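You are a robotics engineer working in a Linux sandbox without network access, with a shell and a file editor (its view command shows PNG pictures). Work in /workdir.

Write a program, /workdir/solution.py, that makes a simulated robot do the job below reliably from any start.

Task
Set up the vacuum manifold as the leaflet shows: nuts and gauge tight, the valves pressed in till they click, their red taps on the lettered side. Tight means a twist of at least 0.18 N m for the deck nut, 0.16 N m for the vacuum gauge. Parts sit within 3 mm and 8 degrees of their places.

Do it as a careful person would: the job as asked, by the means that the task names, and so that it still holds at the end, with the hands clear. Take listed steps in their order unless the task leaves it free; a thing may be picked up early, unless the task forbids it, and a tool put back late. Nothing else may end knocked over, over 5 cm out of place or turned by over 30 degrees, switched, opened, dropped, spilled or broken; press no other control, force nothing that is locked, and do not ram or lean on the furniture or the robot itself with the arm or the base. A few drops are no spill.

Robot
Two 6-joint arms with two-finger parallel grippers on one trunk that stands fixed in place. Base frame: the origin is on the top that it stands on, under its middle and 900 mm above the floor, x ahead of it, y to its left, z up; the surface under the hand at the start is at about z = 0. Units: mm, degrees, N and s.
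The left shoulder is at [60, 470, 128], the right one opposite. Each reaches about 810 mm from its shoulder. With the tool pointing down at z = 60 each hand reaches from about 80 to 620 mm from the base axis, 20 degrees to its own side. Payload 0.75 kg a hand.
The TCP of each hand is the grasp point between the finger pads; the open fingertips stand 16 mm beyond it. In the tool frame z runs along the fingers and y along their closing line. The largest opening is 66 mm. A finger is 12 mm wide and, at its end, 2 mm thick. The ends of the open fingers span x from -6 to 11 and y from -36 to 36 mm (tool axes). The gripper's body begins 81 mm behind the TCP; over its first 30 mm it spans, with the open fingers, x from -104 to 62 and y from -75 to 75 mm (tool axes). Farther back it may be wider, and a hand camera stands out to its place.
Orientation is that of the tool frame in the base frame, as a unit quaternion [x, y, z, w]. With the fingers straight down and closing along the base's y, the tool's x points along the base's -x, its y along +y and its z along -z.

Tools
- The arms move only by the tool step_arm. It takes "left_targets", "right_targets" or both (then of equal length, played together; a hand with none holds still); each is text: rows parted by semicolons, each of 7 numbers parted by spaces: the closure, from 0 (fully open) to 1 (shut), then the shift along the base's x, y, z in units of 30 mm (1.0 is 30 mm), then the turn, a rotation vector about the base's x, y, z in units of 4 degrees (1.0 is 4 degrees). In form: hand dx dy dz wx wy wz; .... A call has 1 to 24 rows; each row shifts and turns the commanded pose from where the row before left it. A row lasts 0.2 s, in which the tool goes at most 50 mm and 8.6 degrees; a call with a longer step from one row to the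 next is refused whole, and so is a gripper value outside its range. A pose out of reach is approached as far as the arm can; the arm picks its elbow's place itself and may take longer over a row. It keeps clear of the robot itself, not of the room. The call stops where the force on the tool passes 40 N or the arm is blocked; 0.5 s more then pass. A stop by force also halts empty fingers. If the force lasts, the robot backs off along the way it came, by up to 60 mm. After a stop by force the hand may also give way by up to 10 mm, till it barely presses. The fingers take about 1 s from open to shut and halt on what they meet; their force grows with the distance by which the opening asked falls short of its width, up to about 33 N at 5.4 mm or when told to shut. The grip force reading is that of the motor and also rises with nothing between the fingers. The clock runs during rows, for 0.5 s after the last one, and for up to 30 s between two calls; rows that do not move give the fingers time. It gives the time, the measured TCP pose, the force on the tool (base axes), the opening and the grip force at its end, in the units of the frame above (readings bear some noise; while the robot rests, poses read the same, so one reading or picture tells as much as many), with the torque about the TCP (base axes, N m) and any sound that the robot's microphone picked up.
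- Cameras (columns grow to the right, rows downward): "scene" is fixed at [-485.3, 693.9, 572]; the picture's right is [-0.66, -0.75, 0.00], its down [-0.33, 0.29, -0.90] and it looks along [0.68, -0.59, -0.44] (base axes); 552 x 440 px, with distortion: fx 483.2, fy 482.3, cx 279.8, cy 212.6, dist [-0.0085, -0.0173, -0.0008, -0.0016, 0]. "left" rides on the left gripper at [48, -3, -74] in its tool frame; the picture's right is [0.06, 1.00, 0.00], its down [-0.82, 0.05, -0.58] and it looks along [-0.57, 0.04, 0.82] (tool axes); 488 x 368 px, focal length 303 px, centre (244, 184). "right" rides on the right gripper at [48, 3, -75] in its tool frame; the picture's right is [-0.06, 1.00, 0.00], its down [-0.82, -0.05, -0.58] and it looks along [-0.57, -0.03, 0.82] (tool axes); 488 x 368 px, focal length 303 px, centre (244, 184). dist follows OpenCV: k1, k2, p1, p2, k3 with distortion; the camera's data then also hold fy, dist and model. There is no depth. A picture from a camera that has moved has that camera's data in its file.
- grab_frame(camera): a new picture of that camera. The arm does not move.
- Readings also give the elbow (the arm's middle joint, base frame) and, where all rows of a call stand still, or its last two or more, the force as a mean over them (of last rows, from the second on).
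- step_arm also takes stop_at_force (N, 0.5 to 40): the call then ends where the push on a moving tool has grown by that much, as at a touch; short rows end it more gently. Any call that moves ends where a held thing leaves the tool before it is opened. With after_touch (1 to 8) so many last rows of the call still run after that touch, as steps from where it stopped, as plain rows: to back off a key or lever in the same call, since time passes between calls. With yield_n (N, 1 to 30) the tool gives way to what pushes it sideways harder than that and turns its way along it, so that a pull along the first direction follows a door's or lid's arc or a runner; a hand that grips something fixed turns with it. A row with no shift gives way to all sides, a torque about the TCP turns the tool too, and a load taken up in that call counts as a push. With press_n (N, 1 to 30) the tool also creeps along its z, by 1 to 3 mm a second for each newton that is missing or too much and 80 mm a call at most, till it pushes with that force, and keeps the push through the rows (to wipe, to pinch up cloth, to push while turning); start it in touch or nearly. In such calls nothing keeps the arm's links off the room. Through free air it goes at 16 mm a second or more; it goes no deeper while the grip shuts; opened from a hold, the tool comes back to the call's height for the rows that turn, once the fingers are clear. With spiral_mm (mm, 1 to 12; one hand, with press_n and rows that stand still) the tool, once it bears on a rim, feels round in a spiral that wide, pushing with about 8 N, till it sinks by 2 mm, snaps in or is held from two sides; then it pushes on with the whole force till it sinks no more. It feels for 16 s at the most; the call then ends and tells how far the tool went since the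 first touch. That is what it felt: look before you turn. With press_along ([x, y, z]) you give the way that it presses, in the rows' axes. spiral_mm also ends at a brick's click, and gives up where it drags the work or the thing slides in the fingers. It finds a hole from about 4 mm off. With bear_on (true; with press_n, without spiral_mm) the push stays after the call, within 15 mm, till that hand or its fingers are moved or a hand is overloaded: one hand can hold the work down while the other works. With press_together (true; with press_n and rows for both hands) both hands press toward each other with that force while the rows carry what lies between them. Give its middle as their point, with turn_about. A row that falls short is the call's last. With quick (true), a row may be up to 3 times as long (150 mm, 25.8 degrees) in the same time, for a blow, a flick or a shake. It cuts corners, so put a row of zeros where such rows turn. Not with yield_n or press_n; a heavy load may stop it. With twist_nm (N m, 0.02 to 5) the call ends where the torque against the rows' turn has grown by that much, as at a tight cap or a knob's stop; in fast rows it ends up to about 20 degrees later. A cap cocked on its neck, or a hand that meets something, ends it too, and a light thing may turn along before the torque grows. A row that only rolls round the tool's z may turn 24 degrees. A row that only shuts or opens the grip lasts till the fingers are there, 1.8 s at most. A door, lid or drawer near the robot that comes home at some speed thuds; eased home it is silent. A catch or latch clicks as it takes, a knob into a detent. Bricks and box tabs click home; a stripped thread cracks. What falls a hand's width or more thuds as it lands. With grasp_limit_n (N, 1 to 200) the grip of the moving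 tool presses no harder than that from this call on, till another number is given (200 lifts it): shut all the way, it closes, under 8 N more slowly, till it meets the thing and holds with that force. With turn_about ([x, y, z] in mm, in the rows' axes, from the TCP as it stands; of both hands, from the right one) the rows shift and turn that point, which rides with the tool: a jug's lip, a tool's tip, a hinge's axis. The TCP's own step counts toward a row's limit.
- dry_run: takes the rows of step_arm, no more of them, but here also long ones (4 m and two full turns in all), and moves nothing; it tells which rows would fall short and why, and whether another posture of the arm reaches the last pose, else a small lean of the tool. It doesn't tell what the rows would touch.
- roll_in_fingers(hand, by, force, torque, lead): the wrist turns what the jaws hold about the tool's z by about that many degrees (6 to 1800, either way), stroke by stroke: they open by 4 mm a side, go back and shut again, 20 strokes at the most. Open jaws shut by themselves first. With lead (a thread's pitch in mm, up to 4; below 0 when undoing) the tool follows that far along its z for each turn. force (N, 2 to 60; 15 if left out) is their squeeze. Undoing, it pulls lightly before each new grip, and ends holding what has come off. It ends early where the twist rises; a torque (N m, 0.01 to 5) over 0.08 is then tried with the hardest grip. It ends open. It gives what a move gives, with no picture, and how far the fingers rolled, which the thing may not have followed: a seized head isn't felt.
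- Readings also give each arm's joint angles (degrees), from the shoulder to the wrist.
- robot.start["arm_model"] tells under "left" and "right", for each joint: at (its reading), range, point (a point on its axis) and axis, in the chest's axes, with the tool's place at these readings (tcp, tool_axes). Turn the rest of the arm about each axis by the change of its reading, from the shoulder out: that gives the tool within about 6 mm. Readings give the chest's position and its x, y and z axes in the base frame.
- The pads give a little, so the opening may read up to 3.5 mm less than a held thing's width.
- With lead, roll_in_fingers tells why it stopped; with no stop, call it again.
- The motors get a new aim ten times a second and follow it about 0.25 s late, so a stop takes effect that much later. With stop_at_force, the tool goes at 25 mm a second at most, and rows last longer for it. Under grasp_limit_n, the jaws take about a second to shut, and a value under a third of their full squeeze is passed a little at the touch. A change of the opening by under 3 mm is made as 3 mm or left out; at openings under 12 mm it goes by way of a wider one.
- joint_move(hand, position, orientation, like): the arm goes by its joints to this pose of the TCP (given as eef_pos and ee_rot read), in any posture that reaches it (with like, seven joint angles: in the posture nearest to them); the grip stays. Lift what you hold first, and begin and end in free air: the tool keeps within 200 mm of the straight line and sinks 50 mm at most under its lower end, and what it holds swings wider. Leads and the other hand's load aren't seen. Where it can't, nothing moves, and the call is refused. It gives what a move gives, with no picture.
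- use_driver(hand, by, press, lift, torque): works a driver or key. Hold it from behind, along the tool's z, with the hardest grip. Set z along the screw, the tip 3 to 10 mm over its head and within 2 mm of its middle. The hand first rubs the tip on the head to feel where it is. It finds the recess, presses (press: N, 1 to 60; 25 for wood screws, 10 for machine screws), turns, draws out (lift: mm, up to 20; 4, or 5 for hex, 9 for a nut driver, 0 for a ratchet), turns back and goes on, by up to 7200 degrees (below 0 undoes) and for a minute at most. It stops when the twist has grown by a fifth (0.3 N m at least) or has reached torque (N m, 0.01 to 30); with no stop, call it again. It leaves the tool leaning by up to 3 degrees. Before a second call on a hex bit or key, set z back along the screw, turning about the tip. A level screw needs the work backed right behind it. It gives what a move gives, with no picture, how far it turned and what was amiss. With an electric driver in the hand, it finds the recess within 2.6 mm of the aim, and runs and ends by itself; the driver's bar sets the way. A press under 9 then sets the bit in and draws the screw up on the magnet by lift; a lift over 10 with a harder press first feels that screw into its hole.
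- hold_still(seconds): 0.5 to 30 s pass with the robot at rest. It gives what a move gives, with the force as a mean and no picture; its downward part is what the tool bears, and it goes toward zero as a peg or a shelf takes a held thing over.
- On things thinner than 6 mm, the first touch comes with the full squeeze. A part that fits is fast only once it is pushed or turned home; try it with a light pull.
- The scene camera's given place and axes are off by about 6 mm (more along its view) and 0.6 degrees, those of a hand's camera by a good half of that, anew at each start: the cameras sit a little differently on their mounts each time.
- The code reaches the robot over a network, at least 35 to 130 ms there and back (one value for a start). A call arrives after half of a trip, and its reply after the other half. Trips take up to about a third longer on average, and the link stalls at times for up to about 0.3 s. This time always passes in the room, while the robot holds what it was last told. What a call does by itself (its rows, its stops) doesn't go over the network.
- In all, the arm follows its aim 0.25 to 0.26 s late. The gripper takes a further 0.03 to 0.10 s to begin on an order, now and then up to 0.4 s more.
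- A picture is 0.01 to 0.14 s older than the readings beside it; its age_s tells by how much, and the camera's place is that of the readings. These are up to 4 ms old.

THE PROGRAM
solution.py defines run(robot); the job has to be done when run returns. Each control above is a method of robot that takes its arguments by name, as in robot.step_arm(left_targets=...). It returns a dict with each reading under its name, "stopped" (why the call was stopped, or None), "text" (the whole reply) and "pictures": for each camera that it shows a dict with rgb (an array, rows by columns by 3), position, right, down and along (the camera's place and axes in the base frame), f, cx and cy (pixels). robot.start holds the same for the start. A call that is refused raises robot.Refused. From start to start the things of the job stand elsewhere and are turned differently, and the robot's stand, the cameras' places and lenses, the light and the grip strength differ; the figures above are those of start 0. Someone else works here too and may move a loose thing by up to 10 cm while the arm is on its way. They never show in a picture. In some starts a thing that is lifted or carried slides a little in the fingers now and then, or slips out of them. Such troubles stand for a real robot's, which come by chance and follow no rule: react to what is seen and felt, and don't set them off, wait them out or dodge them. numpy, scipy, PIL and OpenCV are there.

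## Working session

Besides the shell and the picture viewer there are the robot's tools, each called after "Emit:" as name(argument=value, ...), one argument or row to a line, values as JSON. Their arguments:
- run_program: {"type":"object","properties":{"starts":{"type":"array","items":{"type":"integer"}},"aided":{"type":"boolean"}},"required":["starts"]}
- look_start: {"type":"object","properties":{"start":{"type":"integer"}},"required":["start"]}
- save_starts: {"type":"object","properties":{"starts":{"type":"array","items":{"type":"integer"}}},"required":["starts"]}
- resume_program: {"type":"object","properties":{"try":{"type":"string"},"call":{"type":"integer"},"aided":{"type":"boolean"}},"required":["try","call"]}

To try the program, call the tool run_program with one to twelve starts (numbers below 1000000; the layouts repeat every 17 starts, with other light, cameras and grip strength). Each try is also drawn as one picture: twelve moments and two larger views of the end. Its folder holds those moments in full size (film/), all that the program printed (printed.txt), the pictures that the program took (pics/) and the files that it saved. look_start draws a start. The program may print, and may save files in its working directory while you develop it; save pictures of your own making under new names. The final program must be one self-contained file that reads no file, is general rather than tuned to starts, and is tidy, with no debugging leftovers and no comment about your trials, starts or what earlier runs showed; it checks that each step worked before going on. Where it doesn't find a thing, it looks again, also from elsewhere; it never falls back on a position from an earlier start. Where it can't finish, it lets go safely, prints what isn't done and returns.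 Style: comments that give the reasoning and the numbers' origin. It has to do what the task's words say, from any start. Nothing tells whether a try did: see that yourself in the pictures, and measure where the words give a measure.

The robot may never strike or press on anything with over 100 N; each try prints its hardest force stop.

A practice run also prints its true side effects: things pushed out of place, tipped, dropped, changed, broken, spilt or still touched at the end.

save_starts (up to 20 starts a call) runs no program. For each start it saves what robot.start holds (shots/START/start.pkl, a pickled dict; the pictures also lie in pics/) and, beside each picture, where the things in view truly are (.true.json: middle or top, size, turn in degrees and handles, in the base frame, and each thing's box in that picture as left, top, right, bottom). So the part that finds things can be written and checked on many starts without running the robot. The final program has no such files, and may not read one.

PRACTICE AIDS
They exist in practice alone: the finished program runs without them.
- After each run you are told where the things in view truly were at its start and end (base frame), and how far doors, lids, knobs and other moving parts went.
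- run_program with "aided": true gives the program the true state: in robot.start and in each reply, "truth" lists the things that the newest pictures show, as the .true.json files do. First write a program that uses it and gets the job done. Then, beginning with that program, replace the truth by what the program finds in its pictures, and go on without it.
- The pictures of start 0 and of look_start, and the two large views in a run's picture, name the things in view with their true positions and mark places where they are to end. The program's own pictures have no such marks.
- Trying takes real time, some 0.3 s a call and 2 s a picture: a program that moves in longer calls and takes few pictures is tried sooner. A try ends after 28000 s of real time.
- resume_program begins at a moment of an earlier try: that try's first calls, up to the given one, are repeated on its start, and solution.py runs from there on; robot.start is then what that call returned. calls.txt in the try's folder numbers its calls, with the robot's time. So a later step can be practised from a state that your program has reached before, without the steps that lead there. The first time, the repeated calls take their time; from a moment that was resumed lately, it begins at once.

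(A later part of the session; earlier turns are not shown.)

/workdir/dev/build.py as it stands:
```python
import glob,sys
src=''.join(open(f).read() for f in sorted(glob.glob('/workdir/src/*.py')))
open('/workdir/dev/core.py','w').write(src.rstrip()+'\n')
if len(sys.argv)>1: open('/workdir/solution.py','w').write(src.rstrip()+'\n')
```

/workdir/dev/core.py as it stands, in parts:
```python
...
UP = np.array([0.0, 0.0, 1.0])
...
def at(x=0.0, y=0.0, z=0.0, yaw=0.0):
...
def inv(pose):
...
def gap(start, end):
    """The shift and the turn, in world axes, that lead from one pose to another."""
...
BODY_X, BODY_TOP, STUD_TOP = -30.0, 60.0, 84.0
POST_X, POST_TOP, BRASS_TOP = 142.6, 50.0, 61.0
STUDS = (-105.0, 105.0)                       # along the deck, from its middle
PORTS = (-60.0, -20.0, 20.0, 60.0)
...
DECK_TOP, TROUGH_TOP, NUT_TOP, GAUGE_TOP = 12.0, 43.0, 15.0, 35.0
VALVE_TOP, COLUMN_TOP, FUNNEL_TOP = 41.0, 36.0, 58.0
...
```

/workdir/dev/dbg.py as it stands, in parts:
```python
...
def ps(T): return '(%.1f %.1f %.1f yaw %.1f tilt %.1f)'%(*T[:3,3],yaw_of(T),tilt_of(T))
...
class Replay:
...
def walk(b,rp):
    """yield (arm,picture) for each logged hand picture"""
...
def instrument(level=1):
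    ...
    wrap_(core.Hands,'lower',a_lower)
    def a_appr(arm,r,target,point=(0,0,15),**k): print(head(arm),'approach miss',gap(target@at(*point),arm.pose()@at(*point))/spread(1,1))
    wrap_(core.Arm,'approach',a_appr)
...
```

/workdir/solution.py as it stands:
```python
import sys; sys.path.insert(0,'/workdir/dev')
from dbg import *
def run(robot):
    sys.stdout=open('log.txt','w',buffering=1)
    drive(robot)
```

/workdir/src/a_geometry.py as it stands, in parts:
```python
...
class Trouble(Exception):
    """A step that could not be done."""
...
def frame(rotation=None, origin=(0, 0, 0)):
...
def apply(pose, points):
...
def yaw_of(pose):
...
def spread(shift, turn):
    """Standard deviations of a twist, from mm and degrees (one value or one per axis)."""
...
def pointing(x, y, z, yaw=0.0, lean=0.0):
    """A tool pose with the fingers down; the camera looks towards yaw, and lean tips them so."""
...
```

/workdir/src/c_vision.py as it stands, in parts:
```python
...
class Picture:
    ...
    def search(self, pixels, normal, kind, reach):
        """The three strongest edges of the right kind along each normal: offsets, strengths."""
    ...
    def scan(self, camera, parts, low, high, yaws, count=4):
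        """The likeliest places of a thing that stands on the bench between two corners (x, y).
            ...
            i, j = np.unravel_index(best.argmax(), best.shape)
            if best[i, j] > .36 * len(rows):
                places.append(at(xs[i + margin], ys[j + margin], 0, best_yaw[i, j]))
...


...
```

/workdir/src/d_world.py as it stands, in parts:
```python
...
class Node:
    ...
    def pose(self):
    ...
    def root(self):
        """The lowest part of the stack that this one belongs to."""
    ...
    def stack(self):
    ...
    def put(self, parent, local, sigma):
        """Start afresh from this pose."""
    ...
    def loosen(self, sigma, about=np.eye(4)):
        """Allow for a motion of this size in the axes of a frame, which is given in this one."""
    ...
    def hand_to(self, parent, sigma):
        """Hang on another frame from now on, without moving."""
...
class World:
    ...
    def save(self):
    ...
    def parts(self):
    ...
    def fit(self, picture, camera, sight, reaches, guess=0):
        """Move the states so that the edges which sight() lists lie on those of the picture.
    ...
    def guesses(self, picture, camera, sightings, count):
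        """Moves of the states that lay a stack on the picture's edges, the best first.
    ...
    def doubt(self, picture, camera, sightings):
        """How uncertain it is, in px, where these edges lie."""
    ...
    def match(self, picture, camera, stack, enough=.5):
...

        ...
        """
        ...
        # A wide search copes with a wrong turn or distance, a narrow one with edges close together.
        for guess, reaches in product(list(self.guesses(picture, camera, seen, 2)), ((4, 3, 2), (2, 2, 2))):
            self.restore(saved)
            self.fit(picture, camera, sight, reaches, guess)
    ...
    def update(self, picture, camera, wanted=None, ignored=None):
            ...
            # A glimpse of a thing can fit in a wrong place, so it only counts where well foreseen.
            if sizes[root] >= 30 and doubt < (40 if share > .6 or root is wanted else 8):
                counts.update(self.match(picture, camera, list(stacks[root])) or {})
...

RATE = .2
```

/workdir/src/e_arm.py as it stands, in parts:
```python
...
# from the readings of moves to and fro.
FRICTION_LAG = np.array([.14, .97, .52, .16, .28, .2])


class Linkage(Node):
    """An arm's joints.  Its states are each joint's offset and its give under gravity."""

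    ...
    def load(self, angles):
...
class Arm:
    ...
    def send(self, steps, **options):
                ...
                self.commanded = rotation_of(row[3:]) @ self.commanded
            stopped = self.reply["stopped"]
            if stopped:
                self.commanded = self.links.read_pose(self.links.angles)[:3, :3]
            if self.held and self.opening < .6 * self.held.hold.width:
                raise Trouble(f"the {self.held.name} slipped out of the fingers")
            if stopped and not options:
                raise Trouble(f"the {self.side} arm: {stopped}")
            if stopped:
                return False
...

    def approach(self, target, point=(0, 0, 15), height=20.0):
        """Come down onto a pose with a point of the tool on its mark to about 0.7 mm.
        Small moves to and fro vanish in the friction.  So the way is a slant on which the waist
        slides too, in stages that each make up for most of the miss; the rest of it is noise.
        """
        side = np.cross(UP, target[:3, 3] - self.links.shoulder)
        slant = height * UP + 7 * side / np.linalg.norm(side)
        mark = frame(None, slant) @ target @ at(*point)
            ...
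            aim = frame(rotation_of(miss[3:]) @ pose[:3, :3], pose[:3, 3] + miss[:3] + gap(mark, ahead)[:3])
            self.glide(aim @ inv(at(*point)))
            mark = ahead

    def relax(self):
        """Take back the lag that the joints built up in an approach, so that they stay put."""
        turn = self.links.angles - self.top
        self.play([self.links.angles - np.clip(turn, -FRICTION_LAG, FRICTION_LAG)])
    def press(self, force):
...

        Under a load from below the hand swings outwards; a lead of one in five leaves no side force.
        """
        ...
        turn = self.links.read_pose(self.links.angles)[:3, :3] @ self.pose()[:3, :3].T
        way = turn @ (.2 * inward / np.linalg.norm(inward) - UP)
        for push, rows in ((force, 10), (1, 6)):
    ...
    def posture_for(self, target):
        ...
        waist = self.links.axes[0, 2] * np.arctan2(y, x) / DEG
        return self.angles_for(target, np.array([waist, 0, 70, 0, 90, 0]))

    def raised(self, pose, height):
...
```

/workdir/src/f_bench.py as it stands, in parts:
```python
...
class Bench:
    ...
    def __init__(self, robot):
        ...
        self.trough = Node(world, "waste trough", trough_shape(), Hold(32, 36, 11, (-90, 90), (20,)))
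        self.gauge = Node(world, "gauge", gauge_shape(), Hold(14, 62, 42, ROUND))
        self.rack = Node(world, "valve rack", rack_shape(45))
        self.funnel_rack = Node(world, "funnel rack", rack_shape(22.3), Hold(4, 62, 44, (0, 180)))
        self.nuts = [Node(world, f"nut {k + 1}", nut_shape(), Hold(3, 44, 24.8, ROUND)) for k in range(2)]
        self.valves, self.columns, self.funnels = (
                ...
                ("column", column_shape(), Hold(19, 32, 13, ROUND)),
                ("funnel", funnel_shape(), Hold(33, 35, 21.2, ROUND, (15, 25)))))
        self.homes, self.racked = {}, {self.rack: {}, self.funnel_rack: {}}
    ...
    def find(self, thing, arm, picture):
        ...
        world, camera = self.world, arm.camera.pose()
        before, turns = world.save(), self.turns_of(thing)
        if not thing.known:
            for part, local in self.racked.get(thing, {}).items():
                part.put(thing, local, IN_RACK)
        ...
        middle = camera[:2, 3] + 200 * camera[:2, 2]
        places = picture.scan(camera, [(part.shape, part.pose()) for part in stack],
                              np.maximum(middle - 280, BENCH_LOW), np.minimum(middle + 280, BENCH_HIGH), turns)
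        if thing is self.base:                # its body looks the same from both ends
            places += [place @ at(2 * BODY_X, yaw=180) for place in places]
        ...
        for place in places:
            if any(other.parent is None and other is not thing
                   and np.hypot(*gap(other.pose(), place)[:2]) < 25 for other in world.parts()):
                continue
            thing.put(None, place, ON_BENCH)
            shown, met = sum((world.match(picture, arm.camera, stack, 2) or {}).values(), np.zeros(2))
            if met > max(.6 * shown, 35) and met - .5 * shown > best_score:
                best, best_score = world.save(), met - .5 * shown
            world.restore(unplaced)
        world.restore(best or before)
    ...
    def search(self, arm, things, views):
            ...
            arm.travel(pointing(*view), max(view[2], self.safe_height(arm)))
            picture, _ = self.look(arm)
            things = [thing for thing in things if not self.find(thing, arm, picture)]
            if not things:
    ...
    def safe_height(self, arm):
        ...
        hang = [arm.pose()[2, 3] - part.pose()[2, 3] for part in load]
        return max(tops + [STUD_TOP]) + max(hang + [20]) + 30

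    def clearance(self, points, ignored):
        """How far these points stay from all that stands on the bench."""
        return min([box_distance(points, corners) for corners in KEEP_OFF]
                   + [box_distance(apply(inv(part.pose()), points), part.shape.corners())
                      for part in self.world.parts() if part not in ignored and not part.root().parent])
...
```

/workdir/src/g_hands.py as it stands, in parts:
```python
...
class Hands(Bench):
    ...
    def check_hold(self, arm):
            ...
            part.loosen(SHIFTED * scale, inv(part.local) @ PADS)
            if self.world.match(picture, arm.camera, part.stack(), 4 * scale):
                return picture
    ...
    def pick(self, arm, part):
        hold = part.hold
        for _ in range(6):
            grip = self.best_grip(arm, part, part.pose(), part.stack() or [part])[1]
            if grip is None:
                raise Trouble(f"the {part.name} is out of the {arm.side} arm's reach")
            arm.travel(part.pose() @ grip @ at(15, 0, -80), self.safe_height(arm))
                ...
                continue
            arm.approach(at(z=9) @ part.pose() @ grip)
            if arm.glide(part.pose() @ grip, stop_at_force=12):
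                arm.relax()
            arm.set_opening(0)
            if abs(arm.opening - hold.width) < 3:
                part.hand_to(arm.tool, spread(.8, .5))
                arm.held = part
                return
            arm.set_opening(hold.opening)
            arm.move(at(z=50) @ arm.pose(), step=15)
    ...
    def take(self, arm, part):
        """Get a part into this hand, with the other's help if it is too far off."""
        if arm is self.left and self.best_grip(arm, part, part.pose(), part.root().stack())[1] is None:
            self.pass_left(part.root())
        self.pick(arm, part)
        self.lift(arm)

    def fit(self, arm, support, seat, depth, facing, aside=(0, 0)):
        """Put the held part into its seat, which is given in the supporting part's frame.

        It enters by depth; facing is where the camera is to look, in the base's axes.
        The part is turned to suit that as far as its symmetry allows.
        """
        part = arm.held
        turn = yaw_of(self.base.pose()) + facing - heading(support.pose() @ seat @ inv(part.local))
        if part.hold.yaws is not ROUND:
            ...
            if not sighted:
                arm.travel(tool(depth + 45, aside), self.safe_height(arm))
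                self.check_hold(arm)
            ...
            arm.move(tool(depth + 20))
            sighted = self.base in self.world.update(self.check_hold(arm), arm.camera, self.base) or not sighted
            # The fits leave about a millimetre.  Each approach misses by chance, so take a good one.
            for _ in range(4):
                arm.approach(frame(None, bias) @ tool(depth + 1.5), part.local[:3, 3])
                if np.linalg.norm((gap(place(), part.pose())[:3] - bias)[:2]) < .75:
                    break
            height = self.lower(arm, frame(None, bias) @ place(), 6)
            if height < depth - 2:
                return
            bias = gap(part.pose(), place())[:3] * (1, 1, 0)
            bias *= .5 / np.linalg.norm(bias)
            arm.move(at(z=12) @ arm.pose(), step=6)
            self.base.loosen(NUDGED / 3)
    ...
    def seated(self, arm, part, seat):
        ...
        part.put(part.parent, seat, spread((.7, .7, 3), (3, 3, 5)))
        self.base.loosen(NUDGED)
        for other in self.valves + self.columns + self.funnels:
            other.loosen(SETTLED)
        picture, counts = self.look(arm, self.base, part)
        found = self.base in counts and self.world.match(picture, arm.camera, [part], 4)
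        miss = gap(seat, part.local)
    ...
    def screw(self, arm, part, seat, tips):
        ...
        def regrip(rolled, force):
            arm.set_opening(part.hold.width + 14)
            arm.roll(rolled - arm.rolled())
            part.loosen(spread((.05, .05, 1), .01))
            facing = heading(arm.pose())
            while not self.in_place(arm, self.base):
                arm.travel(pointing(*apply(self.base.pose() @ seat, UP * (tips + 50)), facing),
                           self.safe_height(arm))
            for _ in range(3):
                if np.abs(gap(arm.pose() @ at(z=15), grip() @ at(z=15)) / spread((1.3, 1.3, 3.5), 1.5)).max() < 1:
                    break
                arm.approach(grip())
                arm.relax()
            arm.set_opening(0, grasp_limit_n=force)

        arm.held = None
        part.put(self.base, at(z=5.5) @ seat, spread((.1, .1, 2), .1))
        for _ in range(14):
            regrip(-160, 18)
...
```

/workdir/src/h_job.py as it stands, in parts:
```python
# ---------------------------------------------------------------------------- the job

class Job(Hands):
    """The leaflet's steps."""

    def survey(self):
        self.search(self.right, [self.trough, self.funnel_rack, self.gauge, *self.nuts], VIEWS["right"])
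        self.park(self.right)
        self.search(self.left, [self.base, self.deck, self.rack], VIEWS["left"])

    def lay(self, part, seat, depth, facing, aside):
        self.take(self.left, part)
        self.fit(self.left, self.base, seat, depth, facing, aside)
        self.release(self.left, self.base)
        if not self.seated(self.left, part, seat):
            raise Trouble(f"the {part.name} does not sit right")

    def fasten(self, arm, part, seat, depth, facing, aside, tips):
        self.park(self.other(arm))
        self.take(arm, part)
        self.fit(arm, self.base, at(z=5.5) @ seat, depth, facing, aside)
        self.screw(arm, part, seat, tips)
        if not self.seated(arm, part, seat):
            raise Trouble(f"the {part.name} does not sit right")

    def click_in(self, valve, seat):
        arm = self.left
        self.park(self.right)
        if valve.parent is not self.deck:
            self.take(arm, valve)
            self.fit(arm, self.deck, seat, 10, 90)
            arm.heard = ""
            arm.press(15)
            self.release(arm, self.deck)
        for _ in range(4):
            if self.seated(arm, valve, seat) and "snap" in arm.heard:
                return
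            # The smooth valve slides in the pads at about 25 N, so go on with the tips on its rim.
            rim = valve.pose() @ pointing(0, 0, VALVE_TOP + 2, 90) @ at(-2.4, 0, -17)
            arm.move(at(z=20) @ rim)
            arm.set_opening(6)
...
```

View /workdir/dev/m.png

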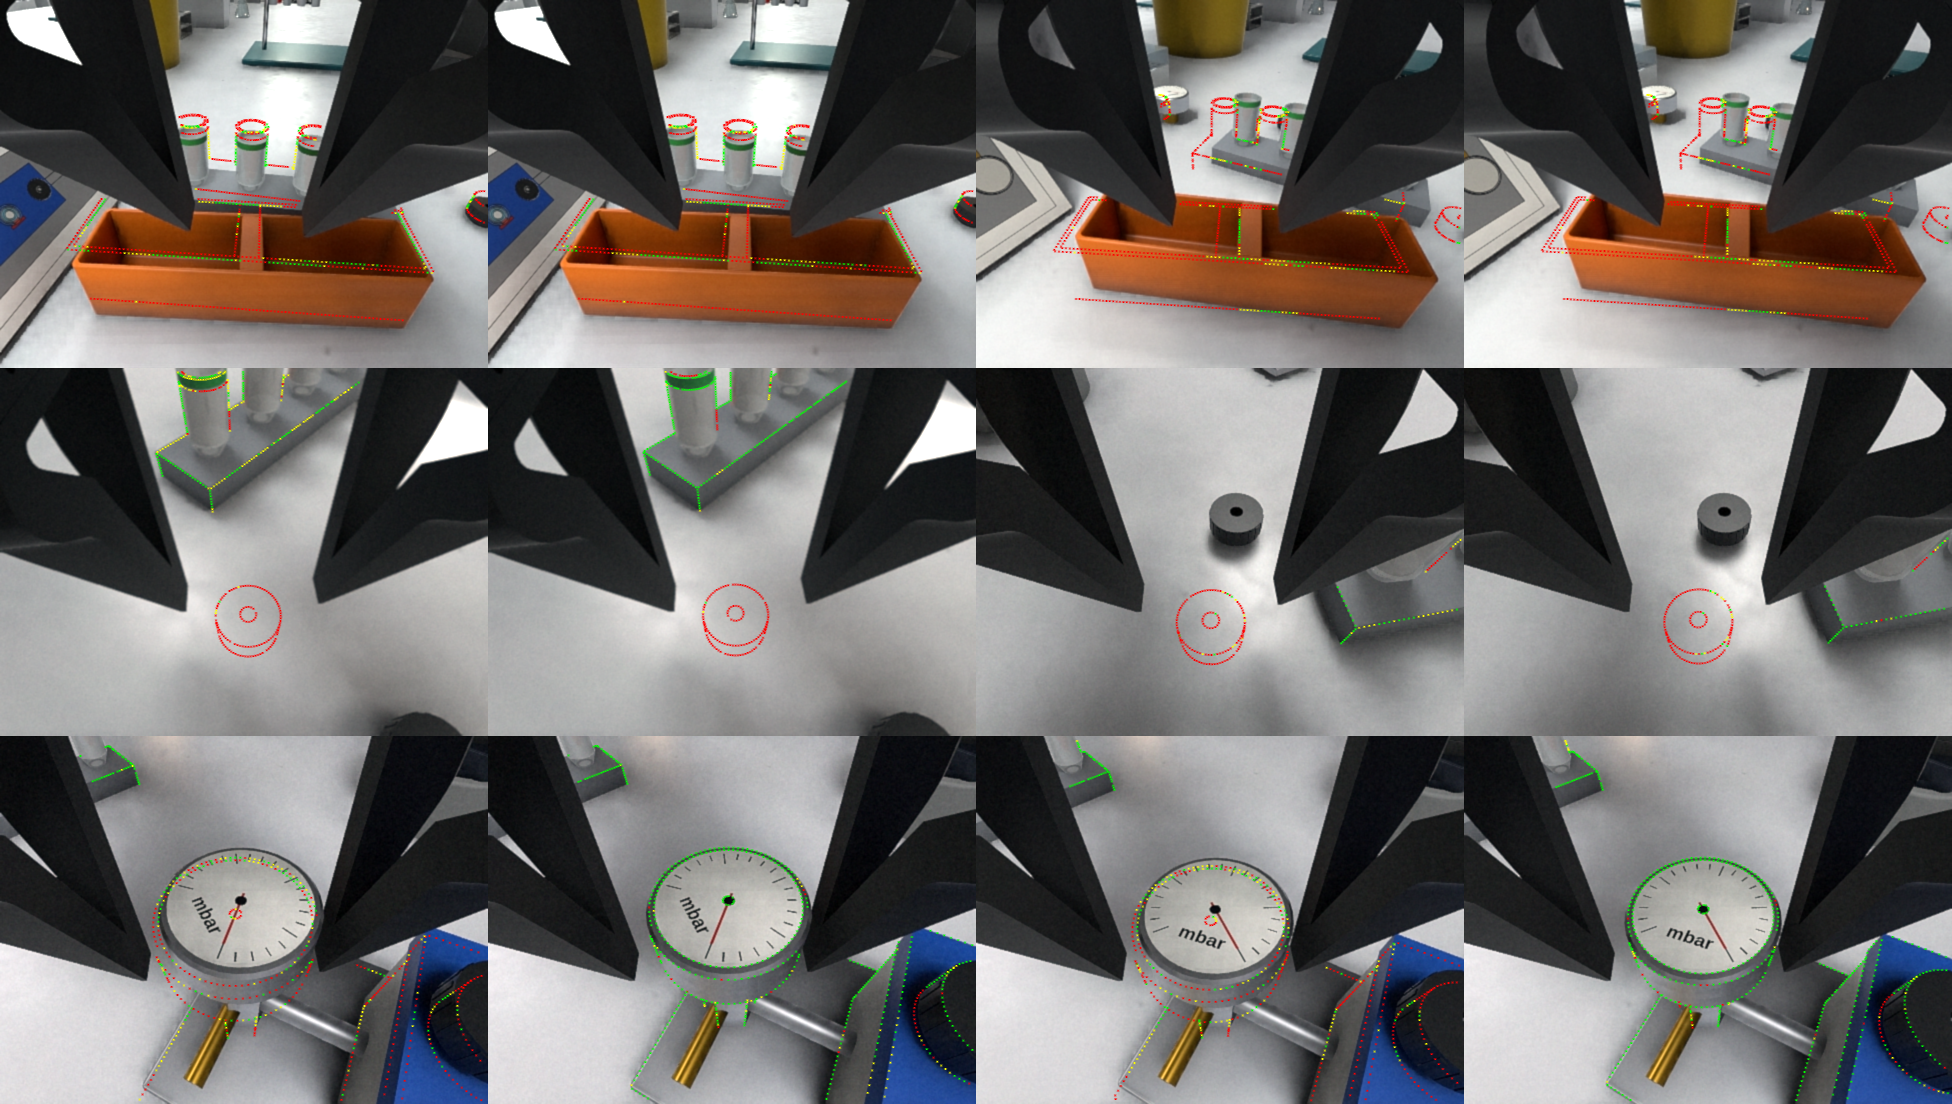

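```bash
cd /workdir && python - <<'E'
p='src/d_world.py';s=open(p).read()
s=s.replace('''        for guess, reaches in product(list(self.guesses(picture, camera, seen, 2)), ((4, 3, 2), (2, 2, 2))):
''','''        searches = [(12, 7, 4, 3, 2)] * (self.doubt(picture, camera, seen) > 15) + [(4, 3, 2), (2, 2, 2)]
        for guess, reaches in product(list(self.guesses(picture, camera, seen, 2)), searches):
''').replace("(self.doubt(picture, camera, seen) > 15)","int(self.doubt(picture, camera, seen) > 15)")
s=s.replace("doubt < (40 if share > .6 or root is wanted else 8)","(root is wanted or doubt < (20 if share > .6 else 8))")
open(p,'w').write(s)
E
python dev/build.py; python dev/t_case.py 1/12 5/14 2/16 4/14 | cut -c1-200; sed -n '/===== funnel 3/,$p' runs/035_start4/log.txt | cut -c1-200 | tail -24;  python dev/v.py 4 0.5 035_start4 895 897 899 901 903 905 907 909
```

```text
1/12 waste trough doubt 40.33053077002566 {'waste trough': 444}
   waste trough:431/476 funnel rack:75/76 funnel 2:39/60 funnel 3:66/104 funnel 4:47/66 nut 2:25/33 [-4.03  1.61 -0.01  0.02 -0.01  1.03]
5/14 waste trough doubt 39.88133478227278 {'waste trough': 462}
   waste trough:390/460 funnel rack:98/101 funnel 3:35/49 funnel 4:70/84 gauge:84/96 [-1.1  -0.62  0.03  0.01  0.    0.06]
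2/16 waste trough doubt 40.248764399367374 {'waste trough': 434}
   waste trough:377/481 funnel rack:66/66 funnel 2:51/91 funnel 3:54/94 funnel 4:55/78 nut 2:28/46 [ 1.28 -2.18 -0.02  0.01 -0.02 -0.33]
4/14 waste trough doubt 39.05540249276567 {'waste trough': 439}
   waste trough:430/519 gauge:132/162 nut 2:28/35 [-1.29  1.49 -0.04  0.01  0.01  0.35]
906 t1326 r find manifold base NO
909 t1337 r look 
909 t1337 r find manifold base NO
911 t1343 r look frack:128/129 f4:85/103 base:63/111
911 t1343 r find manifold base NO
TROUBLE cannot find the manifold base
  File "/workdir/dev/core.py", line 1471, in <lambda>
    steps.append((funnel.name, lambda funnel=funnel, column=column: self.plug(funnel, column, at(z=23), 13, 0)))
                                                                    ~~~~~~~~~^^^^^^^^^^^^^^^^^^^^^^^^^^^^^^^^^
  File "/workdir/dev/core.py", line 1441, in plug
    self.fit(arm, support, seat, depth, facing)
    ~~~~~~~~^^^^^^^^^^^^^^^^^^^^^^^^^^^^^^^^^^^
  File "/workdir/dev/core.py", line 1323, in fit
    if not self.in_place(arm, self.base):
           ~~~~~~~~~~~~~^^^^^^^^^^^^^^^^
  File "/workdir/dev/core.py", line 1131, in in_place
    self.relocate(self.other(arm), thing)
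    ~~~~~~~~~~~~~^^^^^^^^^^^^^^^^^^^^^^^^
  File "/workdir/dev/core.py", line 1139, in relocate
    self.search(arm, [thing], self.views_of(arm, thing.pose()[:3, 3]) + list(VIEWS[arm.side]))
    ~~~~~~~~~~~^^^^^^^^^^^^^^^^^^^^^^^^^^^^^^^^^^^^^^^^^^^^^^^^^^^^^^^^^^^^^^^^^^^^^^^^^^^^^^^
  File "/workdir/dev/core.py", line 1111, in search
    raise Trouble("cannot find the " + " and the ".join(thing.name for thing in things))
[ WARN:0@0.037] global loadsave.cpp:275 findDecoder imread_('/workdir/runs/035_start4/o0905.jpg'): can't open/read file: check file path/integrity
Traceback (most recent call last):
  File "/workdir/dev/v.py", line 9, in <module>
    im=cv2.resize(im,None,fx=sc,fy=sc,interpolation=cv2.INTER_AREA);cv2.putText(im,run[-8:]+' '+a,(5,18),0,.6,(0,255,255),2);ims.append(im)
cv2.error: OpenCV(4.12.0) /io/opencv/modules/imgproc/src/resize.cpp:4208: error: (-215:Assertion failed) !ssize.empty() in function 'resize'
```

```bash
cd /workdir && grep -A14 "^891 " runs/035_start4/log.txt | cut -c1-200 | head -16;  python dev/v.py 4 0.5 035_start4 891 895 897 899 901 903 906 911
```

```text
891 t1288 l look frack:34/45 f4:68/102 f3:112/126
895 t1298 r look base:319/456 deck:278/326 gauge:105/169 n1:35/38 n2:60/85 v1:46/59 v2:43/55 v3:46/51 v4:35/39 c1:36/67 c2:24/57 c3:41/52 c4:18/19 f1:69/74 f2:8/8 frack:36/37 f4:37/42
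895 t1298 r find manifold base NO
897 t1304 r look base:243/254 deck:153/161 gauge:89/131 n2:37/57 v1:31/37 v2:13/16 v3:9/14 c1:32/52 f1:72/76 frack:147/147 f4:62/89 vrack:50/50
897 t1304 r find manifold base NO
899 t1307 r look base:251/264 deck:109/123 gauge:90/118 n2:37/46 v1:26/36 v2:9/19 v3:11/18 v4:10/13 c1:23/47 c2:2/7 frack:110/114 f4:49/73
899 t1307 r find manifold base NO
901 t1311 r look base:215/228 deck:61/71 gauge:83/99 n2:32/41 v1:21/29 v2:4/10 frack:119/121 f4:43/61
901 t1311 r find manifold base NO
903 t1317 r look 
903 t1317 r find manifold base NO
906 t1326 r look frack:63/74 f4:20/29
906 t1326 r find manifold base NO
909 t1337 r look 
909 t1337 r find manifold base NO
```

View /workdir/dev/m.png

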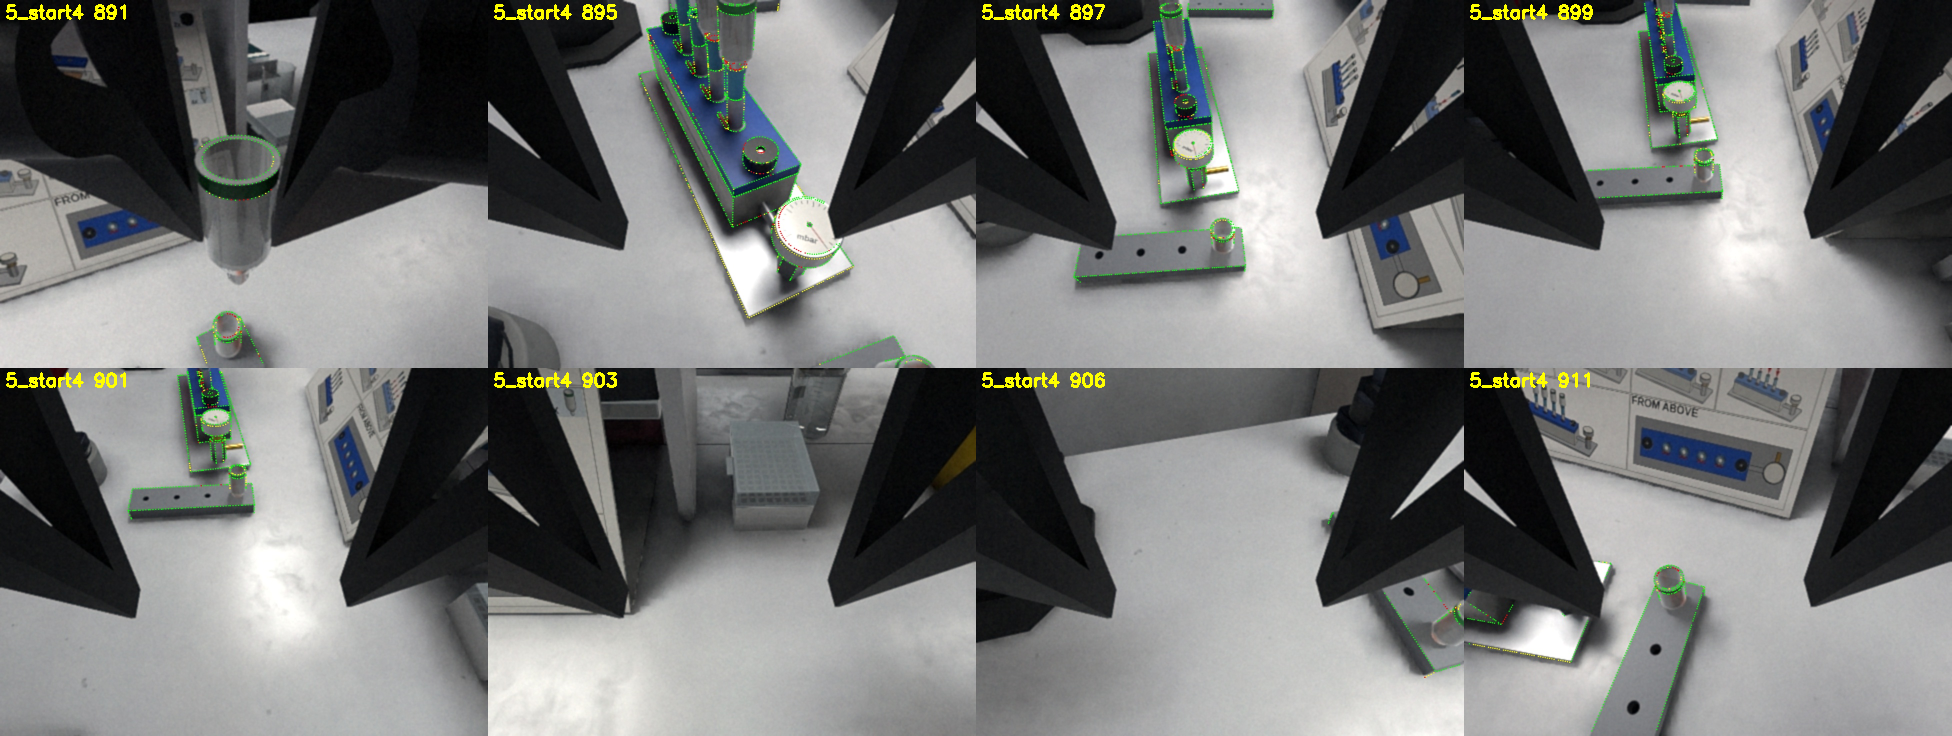

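```bash
cd /workdir && python - <<'E'
def edit(p,*pairs):
    s=open(p).read()
    for a,b in pairs:
        assert s.count(a)==1,(p,a,s.count(a))
        s=s.replace(a,b)
    open(p,'w').write(s)
edit('src/d_world.py',("> RATE)","> .2)"),("\n\nRATE = .2\n","\n"))
edit('src/c_vision.py',("> .36 * len(rows)","> .25 * len(rows)"))
edit('src/e_arm.py',
('''FRICTION_LAG = np.array([.14, .97, .52, .16, .28, .2])
''','''FRICTION_LAG = np.array([.14, .97, .52, .16, .28, .2])
# The arm is straight at an elbow reading of 11.  The command lies some 6 mm beyond the sagging
# arm, so moves keep 8 mm of stretch in hand and plans 20 mm.
ELBOW_MOVING, ELBOW_PLANNED = 30.0, 41.0
'''),
('''        if angles is None or (angles < links.limits[:, 0] + 2).any() \\
''','''        if angles is None or angles[2] < ELBOW_MOVING or (angles < links.limits[:, 0] + 2).any() \\
'''),
('''            stopped = self.reply["stopped"]
            if stopped:
''','''            stopped, short = self.reply["stopped"], "out of reach" in self.reply["text"]
            if stopped or short:
'''),
('''            if stopped and not options:
                raise Trouble(f"the {self.side} arm: {stopped}")
''','''            if short or stopped and not options:
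                raise Trouble(f"the {self.side} arm did not get there: {stopped or 'out of reach'}")
'''),
('''    def approach(self, target, point=(0, 0, 15), height=20.0):''','''    def approach(self, target, point=(0, 0, 15), aside=4.0):'''),
('''        slides too, in stages that each make up for most of the miss; the rest of it is noise.
''','''        slides too, in stages that each make up for most of the miss; the rest of it is noise.
        Returns False if something holds the hand up.
'''),
("slant = height * UP + 7 * side / np.linalg.norm(side)","slant = 20 * UP + aside * side / np.linalg.norm(side)"),
('''            self.glide(aim @ inv(at(*point)))
            mark = ahead
''','''            self.glide(aim @ inv(at(*point)))
            mark = ahead
            if gap(mark, self.pose() @ at(*point))[2] > 7:
                return False
        return True
'''),
('''        return self.angles_for(target, np.array([waist, 0, 70, 0, 90, 0]))
''','''        angles = self.angles_for(target, np.array([waist, 0, 70, 0, 90, 0]))
        return angles if angles is not None and angles[2] > ELBOW_PLANNED else None
'''),
('''a lead of one in five leaves no side force''','''a lead of one in eight cancels the side force'''),
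("(.2 * inward /","(.125 * inward /"),
)
edit('src/f_bench.py',
('Hold(33, 35, 21.2, ROUND, (15, 25))','Hold(33, 40, 21.2, ROUND, (15, 25))'),
('Hold(14, 62, 42, ROUND)','Hold(14, 66, 42, ROUND)'),('Hold(3, 44, 24.8, ROUND)','Hold(3, 46, 24.8, ROUND)'),
('''        before, turns = world.save(), self.turns_of(thing)
''','''        before, turns = world.save(), self.turns_of(thing)
        places = [at(*thing.pose()[:2, 3], 0, yaw_of(thing.pose()))] * thing.known
'''),
('''        places = picture.scan(camera, [(part.shape, part.pose()) for part in stack],
                              np.maximum(middle - 280, BENCH_LOW), np.minimum(middle + 280, BENCH_HIGH), turns)
''','''        low, high = np.maximum(middle - 280, BENCH_LOW), np.minimum(middle + 280, BENCH_HIGH)
        places += picture.scan(camera, [(part.shape, part.pose()) for part in stack
                                        if part.pose()[2, 3] < STUD_TOP], low, high, turns)
'''),
('''            if any(other.parent is None and other is not thing
                   and np.hypot(*gap(other.pose(), place)[:2]) < 25 for other in world.parts()):
                continue
            thing.put(None, place, ON_BENCH)
            shown, met = sum((world.match(picture, arm.camera, stack, 2) or {}).values(), np.zeros(2))
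            if met > max(.6 * shown, 35) and met - .5 * shown > best_score:
''','''            thing.put(None, place, ON_BENCH)
            shown, met = sum((world.match(picture, arm.camera, stack, .6) or {}).values(), np.zeros(2))
            free = self.clearance(thing.pose()[None, :3, 3] + UP, stack, []) > 0
            if free and met > 35 and met - .5 * shown > best_score:
'''),
('''            picture, _ = self.look(arm)
''','''            picture, _ = self.look(arm)
'''),
('''    def clearance(self, points, ignored):
        """How far these points stay from all that stands on the bench."""
        return min([box_distance(points, corners) for corners in KEEP_OFF]
''','''    def clearance(self, points, ignored, zones=KEEP_OFF):
        """How far these points stay from all that stands on the bench."""
        return min([np.inf] + [box_distance(points, corners) for corners in zones]
'''),
('''        return max(tops + [STUD_TOP])''','''        return max(tops + [STUD_TOP])'''),
)
edit('src/g_hands.py',
("part.stack(), 4 * scale)","part.stack())"),
("arm.camera, [part], 4)","arm.camera, [part])"),
('''        hold = part.hold
        for _ in range(6):
''','''        hold = part.hold
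        for _ in range(7):
            if arm.held is part:
                return
'''),
('''            arm.approach(at(z=9) @ part.pose() @ grip)
            if arm.glide(part.pose() @ grip, stop_at_force=12):
                arm.relax()
            arm.set_opening(0)
            if abs(arm.opening - hold.width) < 3:
                part.hand_to(arm.tool, spread(.8, .5))
                arm.held = part
                return
''','''            if arm.approach(at(z=9) @ part.pose() @ grip):
                if arm.glide(part.pose() @ grip, stop_at_force=12):
                    arm.relax()
                arm.set_opening(0)
            if abs(arm.opening - hold.width) < 3:
                part.hand_to(arm.tool, spread(.8, .5))
                arm.held = part
                continue
'''),
('''    def fit(self, arm, support, seat, depth, facing, aside=(0, 0)):
        """Put the held part into its seat, which is given in the supporting part's frame.

        It enters by depth; facing is where the camera is to look, in the base's axes.
        The part is turned to suit that as far as its symmetry allows.
        """
        part = arm.held
''','''    def fit(self, arm, goal):
        """Put the held part into its seat, turned to suit the camera as far as its symmetry allows."""
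        part, support, seat, depth, facing = arm.held, goal.support, goal.seat, goal.depth, goal.facing
'''),
("tool(depth + 45, aside)","tool(depth + 45, goal.aside)"),
("            sighted = self.base in self.world.update(self.check_hold(arm), arm.camera, self.base) or not sighted\n",
 "            sighted = self.base in self.world.update(self.check_hold(arm), arm.camera, self.base)\n"),
("tool(depth + 1.5), part.local[:3, 3])","tool(depth + 1.5), part.local[:3, 3], 7)"),
('''            height = self.lower(arm, frame(None, bias) @ place(), 6)
            if height < depth - 2:
                return
            bias = gap(part.pose(), place())[:3] * (1, 1, 0)
            bias *= .5 / np.linalg.norm(bias)
''','''            if self.lower(arm, frame(None, bias) @ place(), 6) < goal.rest:
                return
            # It bears on a rim.  Aim at the other side first, and then all round.
            bias = apply(at(yaw=137 * attempt), gap(part.pose(), place())[:3] * (1, 1, 0))
            bias *= goal.slack / np.linalg.norm(bias)
'''),
('''            arm.set_opening(part.hold.width + 14)
            arm.roll(rolled - arm.rolled())
''','''            arm.set_opening(part.hold.opening)
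            arm.roll(rolled - arm.rolled())
'''),
('''            while not self.in_place(arm, self.base):
                arm.travel(pointing(*apply(self.base.pose() @ seat, UP * (tips + 50)), facing),
                           self.safe_height(arm))
''','''            self.base.loosen(NUDGED)
            if not self.in_place(arm, self.base):
                raise Trouble("the base has moved")
'''),
('''            facing = heading(arm.pose())
''',''),
("                arm.approach(grip())\n","                arm.approach(grip(), aside=6)\n"),
('''        arm.held = None
        part.put(self.base, at(z=5.5) @ seat, spread((.1, .1, 2), .1))
''',''),
('''                arm.set_opening(part.hold.width + 14)
                return''','''                arm.set_opening(part.hold.opening)
                return'''),
)
open('src/h_job.py','w').write('''# ---------------------------------------------------------------------------- the job

# Where a part goes: its seat in the supporting part's frame, how deep it enters, under what height
# it counts as entered, where the camera looks and how far aside it first stands so as to see past
# the part (both in the base's axes), and the play of the fit.
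Goal = namedtuple("Goal", "part support seat depth rest facing aside slack", defaults=[(0, 0), .5])
THREAD = 5.5                                  # a nut or the gauge rests this high before it is turned


class Job(Hands):
    """The leaflet's steps."""

    def survey(self):
        for arm, things in ((self.left, [self.base, self.deck, self.rack]),
                            (self.right, [self.trough, self.funnel_rack, self.gauge, *self.nuts])):
            self.search(arm, things, VIEWS[arm.side])
            self.park(arm)

    def confirm(self, arm, goal):
        if not self.seated(arm, goal.part, goal.seat):
            raise Trouble(f"the {goal.part.name} does not sit right")

    def lay(self, goal):
        arm = self.left
        self.take(arm, goal.part)
        self.fit(arm, goal)
        if goal.support is not self.base:
            arm.press(3)
        self.release(arm, goal.support)
        self.confirm(arm, goal)

    def fasten(self, goal):
        part = goal.part
        arm, tips = (self.right, 16) if part is self.gauge else (self.left, 6)
        if part.parent is self.base:
            self.park(self.other(arm))
            arm.travel(pointing(*apply(self.base.pose() @ goal.seat, UP * (tips + 50)),
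                                yaw_of(self.base.pose()) + goal.facing), self.safe_height(arm))
        else:
            self.take(arm, part)
            self.fit(arm, goal._replace(seat=at(z=THREAD) @ goal.seat))
            arm.held = None
            part.put(self.base, at(z=THREAD) @ goal.seat, spread((.1, .1, 2), .1))
        self.screw(arm, part, goal.seat, tips)
        self.confirm(arm, goal)

    def click_in(self, goal):
        arm, valve = self.left, goal.part
        if valve.parent is not self.deck:
            self.take(arm, valve)
            self.fit(arm, goal)
            arm.heard = ""
            arm.press(15)
            self.release(arm, self.deck)
        for _ in range(4):
            if self.seated(arm, valve, goal.seat) and "snap" in arm.heard:
                return
            # The smooth valve slides in the pads at about 25 N, so go on with the tips on its rim.
            rim = valve.pose() @ pointing(0, 0, VALVE_TOP + 2, 90) @ at(-2.4, 0, -17)
            arm.move(at(z=20) @ rim)
            arm.set_opening(6)
            arm.approach(rim, aside=7)
            arm.press(30)
            arm.move(at(z=30) @ arm.pose(), step=12)
            arm.set_opening(valve.hold.opening)
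        raise Trouble(f"the {valve.name} does not click")

    def tidy_up(self):
        """Put the funnel rack back where it stood, and take the hands away."""
        self.park(self.left)
        rack = self.funnel_rack
        if rack in self.homes:
            self.pick(self.right, rack)
            self.set_down(self.right, self.homes[rack])
        self.park(self.right)

    def steps(self):
        base, deck_top = self.base, BODY_TOP + DECK_TOP
        goals = [(self.lay, Goal(self.trough, base, at(BODY_X, 0, 14), 46, 3.5, 90, (0, -90), 2)),
                 (self.lay, Goal(self.deck, base, at(BODY_X, 0, BODY_TOP), 24, 3.5, 0, (-40, 55)))]
        goals += [(self.fasten, Goal(nut, base, at(BODY_X + x, 0, deck_top), 6, 3.5, 90, (0, -20)))
                  for nut, x in zip(self.nuts, STUDS)]
        goals += [(self.fasten, Goal(self.gauge, base, at(POST_X, 0, POST_TOP), 5.5, 3.5, 180, (45, 0)))]
        goals += [(self.click_in, Goal(valve, self.deck, at(x, 0, 2), 10, 8, 90))
                  for valve, x in zip(self.valves, PORTS[::-1])]
        goals += [(self.lay, Goal(column, valve, at(z=31), 10, 5, 90))
                  for column, valve in zip(self.columns, self.valves)]
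        goals += [(self.lay, Goal(funnel, column, at(z=23), 13, 5, 0))
                  for funnel, column in zip(self.funnels, self.columns)]
        return ([("survey", self.survey)] + [(goal.part.name, partial(how, goal)) for how, goal in goals]
                + [("tidying up", self.tidy_up)])
''')
edit('src/g_hands.py',('''        """Get a part into this hand, with the other's help if it is too far off."""
        if arm is self.left and self.best_grip(arm, part, part.pose(), part.root().stack())[1] is None:
            self.pass_left(part.root())
''','''        """Get a part into this hand, with the other's help if it is too far off."""
        if arm.held is part:
            return
        if arm is self.left and (self.right.held or self.best_grip(arm, part, part.pose(), part.root().stack())[1] is None):
            self.pass_left(part.root())
        self.park(self.other(arm))
'''))
edit('dev/dbg.py',("def a_appr(arm,r,target,point=(0,0,15),**k)","def a_appr(arm,r,target,point=(0,0,15),*a,**k)"))
E
python dev/build.py; cat dev/t_find.py; cat > dev/t_survey.py <<'E'
# replays the survey pictures of run 035 with the current finder
import sys; sys.path.insert(0,'/workdir/dev')
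from dbg import *
for k in sys.argv[1:]:
    rp=Replay(f'/workdir/runs/035_start{k}/log.pkl');b=Job(rp);n=pickle.load(open(f'/workdir/runs/035_start{k}/survey.pkl','rb'))[0];rp.log=rp.log[:n+1]
    t=time.time()
    for arm,pic in walk(b,rp):
        b.world.update(pic,arm.camera)
        for th in ([b.base,b.deck,b.rack] if arm is b.left else [b.trough,b.funnel_rack,b.gauge,*b.nuts]):
            if not th.known and b.find(th,arm,pic):
                c=sum(b.world.agreement(pic,arm.camera,th.stack()).values());print(k,rp.n,th.name,ps(th.pose()),c,'%.2f'%(c[1]/c[0]))
    print(k,'missing',[p.name for p in b.world.nodes if p.shape and not p.known],time.time()-t)
E
export OMP_NUM_THREADS=1 OPENBLAS_NUM_THREADS=1; python dev/t_survey.py 1 2 3 >/tmp/a & python dev/t_survey.py 4 5 6 > /tmp/b; wait; cat /tmp/a /tmp/b
```

```text
import sys,json,glob; sys.path.insert(0,'/workdir/dev')
from dbg import *
V='-v' in sys.argv
for s in [int(a) for a in sys.argv[1:] if a!='-v']:
    rp=Replay(f'runs/008_start{s}/log.pkl');b=Bench(rp);t0=time.time();ims=[]

    line=[]
    for k,(arm,pic) in enumerate(walk(b,rp)):
        c=b.world.update(pic,arm.camera)
        if V: print(k,arm.side,cs(c))
        want=[b.trough,b.funnel_rack,b.gauge,*b.nuts] if arm is b.right else [b.base,b.deck,b.rack]
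        for th in want:
            if not th.known and b.find(th,arm,pic): line.append(f'{th.name}@{k}')
        ims.append(overlay(b.world,pic,arm.camera,1))
    tr=json.load(open(glob.glob(f'shots/{s}/pics/*scene*.true.json')[0]))['things']
    err=[]
    for th,nm in((b.base,'manifold base'),(b.deck,'manifold deck'),(b.trough,'waste trough'),(b.gauge,'vacuum gauge'),(b.nuts[0],'deck nut'),(b.nuts[1],'deck nut'),(b.funnels[0],'column funnel'),(b.columns[0],'spin column')):
        if not th.known: err.append(th.name+':-');continue
        d=min((np.array(x['centre'][:2])-th.pose()[:2,3] for x in tr if x['name']==nm),key=np.linalg.norm);err.append('%.0f,%.0f'%tuple(d))
    print(s,' '.join(line),'|',' '.join(err),'%.0fs'%(time.time()-t0))
    cv2.imwrite(f'dev/m{s%3}.png',grid(ims,4))
1 2 waste trough (291.2 -110.4 -0.0 yaw 2.3 tilt 0.0) [439 415] 0.95
1 2 funnel rack (273.1 -191.8 -0.0 yaw -3.0 tilt 0.0) [322 256] 0.80
1 4 gauge (424.3 -258.3 -0.0 yaw 0.0 tilt 0.0) [173 136] 0.79
1 4 nut 1 (130.5 -270.0 -0.0 yaw -0.0 tilt 0.0) [77 75] 0.97
1 4 nut 2 (108.6 -208.5 -0.0 yaw -0.0 tilt 0.0) [68 60] 0.88
1 7 manifold base (245.6 132.6 -0.0 yaw -78.5 tilt 0.0) [823 716] 0.87
1 7 deck (330.2 351.4 0.0 yaw 0.6 tilt 0.0) [311 311] 1.00
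1 9 valve rack (332.8 493.5 -0.0 yaw 1.6 tilt 0.0) [685 606] 0.88
1 missing [] 19.582698583602905
2 2 waste trough (220.9 -99.2 0.0 yaw -10.8 tilt 0.0) [424 383] 0.90
2 4 funnel rack (178.9 -218.2 -0.1 yaw -2.8 tilt 0.0) [559 383] 0.69
2 6 gauge (369.2 -326.2 0.0 yaw -0.1 tilt 0.0) [169 104] 0.62
2 6 nut 1 (250.7 -317.4 -0.0 yaw 0.0 tilt 0.0) [66 55] 0.83
2 6 nut 2 (157.3 -302.3 -0.0 yaw 4.0 tilt 0.0) [67 46] 0.69
2 11 manifold base (247.3 139.6 0.0 yaw -98.4 tilt 0.0) [735 671] 0.91
2 11 deck (300.1 363.0 -0.1 yaw -1.8 tilt 0.0) [244 244] 1.00
2 13 valve rack (298.0 496.8 0.0 yaw -13.0 tilt 0.0) [678 555] 0.82
2 missing [] 20.659497022628784
3 2 waste trough (320.3 -148.8 0.0 yaw -6.1 tilt 0.0) [505 477] 0.94
3 4 funnel rack (313.1 -224.9 -0.0 yaw -3.9 tilt 0.0) [516 369] 0.72
3 4 gauge (449.9 -183.5 0.0 yaw -0.3 tilt 0.0) [140 100] 0.71
3 6 nut 1 (302.5 -340.1 -0.0 yaw -0.0 tilt 0.0) [67 54] 0.81
3 6 nut 2 (179.0 -301.5 -0.0 yaw -0.2 tilt 0.0) [68 52] 0.76
3 9 manifold base (230.7 113.7 0.0 yaw -106.9 tilt 0.0) [801 702] 0.88
3 11 deck (257.7 383.9 -0.0 yaw 10.4 tilt 0.0) [246 244] 0.99
3 11 valve rack (294.6 506.9 0.0 yaw 2.6 tilt 0.0) [585 499] 0.85
3 missing [] 22.93456220626831
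4 2 waste trough (171.7 -109.2 -0.0 yaw 10.5 tilt 0.0) [477 451] 0.95
4 4 funnel rack (385.9 -210.6 -0.0 yaw 0.5 tilt 0.0) [519 444] 0.86
4 4 gauge (213.9 -215.2 -0.0 yaw -0.1 tilt 0.0) [149 110] 0.74
4 4 nut 1 (119.3 -224.8 -0.0 yaw 0.7 tilt 0.0) [67 54] 0.81
4 6 nut 2 (148.8 -323.2 -0.0 yaw 0.8 tilt 0.0) [74 66] 0.89
4 9 manifold base (230.5 157.2 -0.0 yaw -78.9 tilt 0.0) [894 805] 0.90
4 11 deck (298.8 390.0 -0.1 yaw -0.1 tilt 0.0) [309 307] 0.99
4 11 valve rack (312.1 496.9 -0.1 yaw -5.6 tilt 0.0) [676 584] 0.86
4 missing [] 21.793237686157227
5 2 waste trough (284.6 -90.8 0.0 yaw 22.6 tilt 0.0) [414 382] 0.92
5 4 funnel rack (278.0 -221.7 -0.1 yaw -0.1 tilt 0.0) [520 393] 0.76
5 4 gauge (451.7 -262.6 -0.0 yaw 3.1 tilt 0.0) [167 130] 0.78
5 4 nut 1 (152.7 -204.5 -0.0 yaw -0.0 tilt 0.0) [70 57] 0.81
5 6 nut 2 (322.7 -312.1 -0.0 yaw 0.0 tilt 0.0) [68 65] 0.96
5 9 manifold base (184.1 138.7 -0.0 yaw -76.5 tilt 0.0) [722 588] 0.81
5 11 deck (297.1 384.8 0.0 yaw -4.0 tilt 0.0) [318 317] 1.00
5 11 valve rack (292.3 484.8 -0.0 yaw -10.8 tilt 0.0) [697 629] 0.90
5 missing [] 20.832154512405396
6 2 waste trough (210.0 -83.6 0.0 yaw -3.7 tilt 0.0) [402 387] 0.96
6 4 funnel rack (241.7 -221.5 -0.0 yaw -2.9 tilt 0.0) [520 400] 0.77
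6 4 nut 1 (100.2 -222.9 -0.0 yaw -0.2 tilt 0.0) [70 64] 0.91
6 4 nut 2 (360.8 -213.3 -0.0 yaw 0.0 tilt 0.0) [73 66] 0.90
6 7 manifold base (206.9 145.4 0.0 yaw -66.7 tilt 0.0) [745 618] 0.83
6 9 deck (328.2 388.4 0.0 yaw 6.6 tilt 0.0) [331 329] 0.99
6 9 valve rack (258.0 500.0 -0.0 yaw 9.7 tilt 0.0) [559 516] 0.92
6 missing ['gauge'] 18.228750228881836
```

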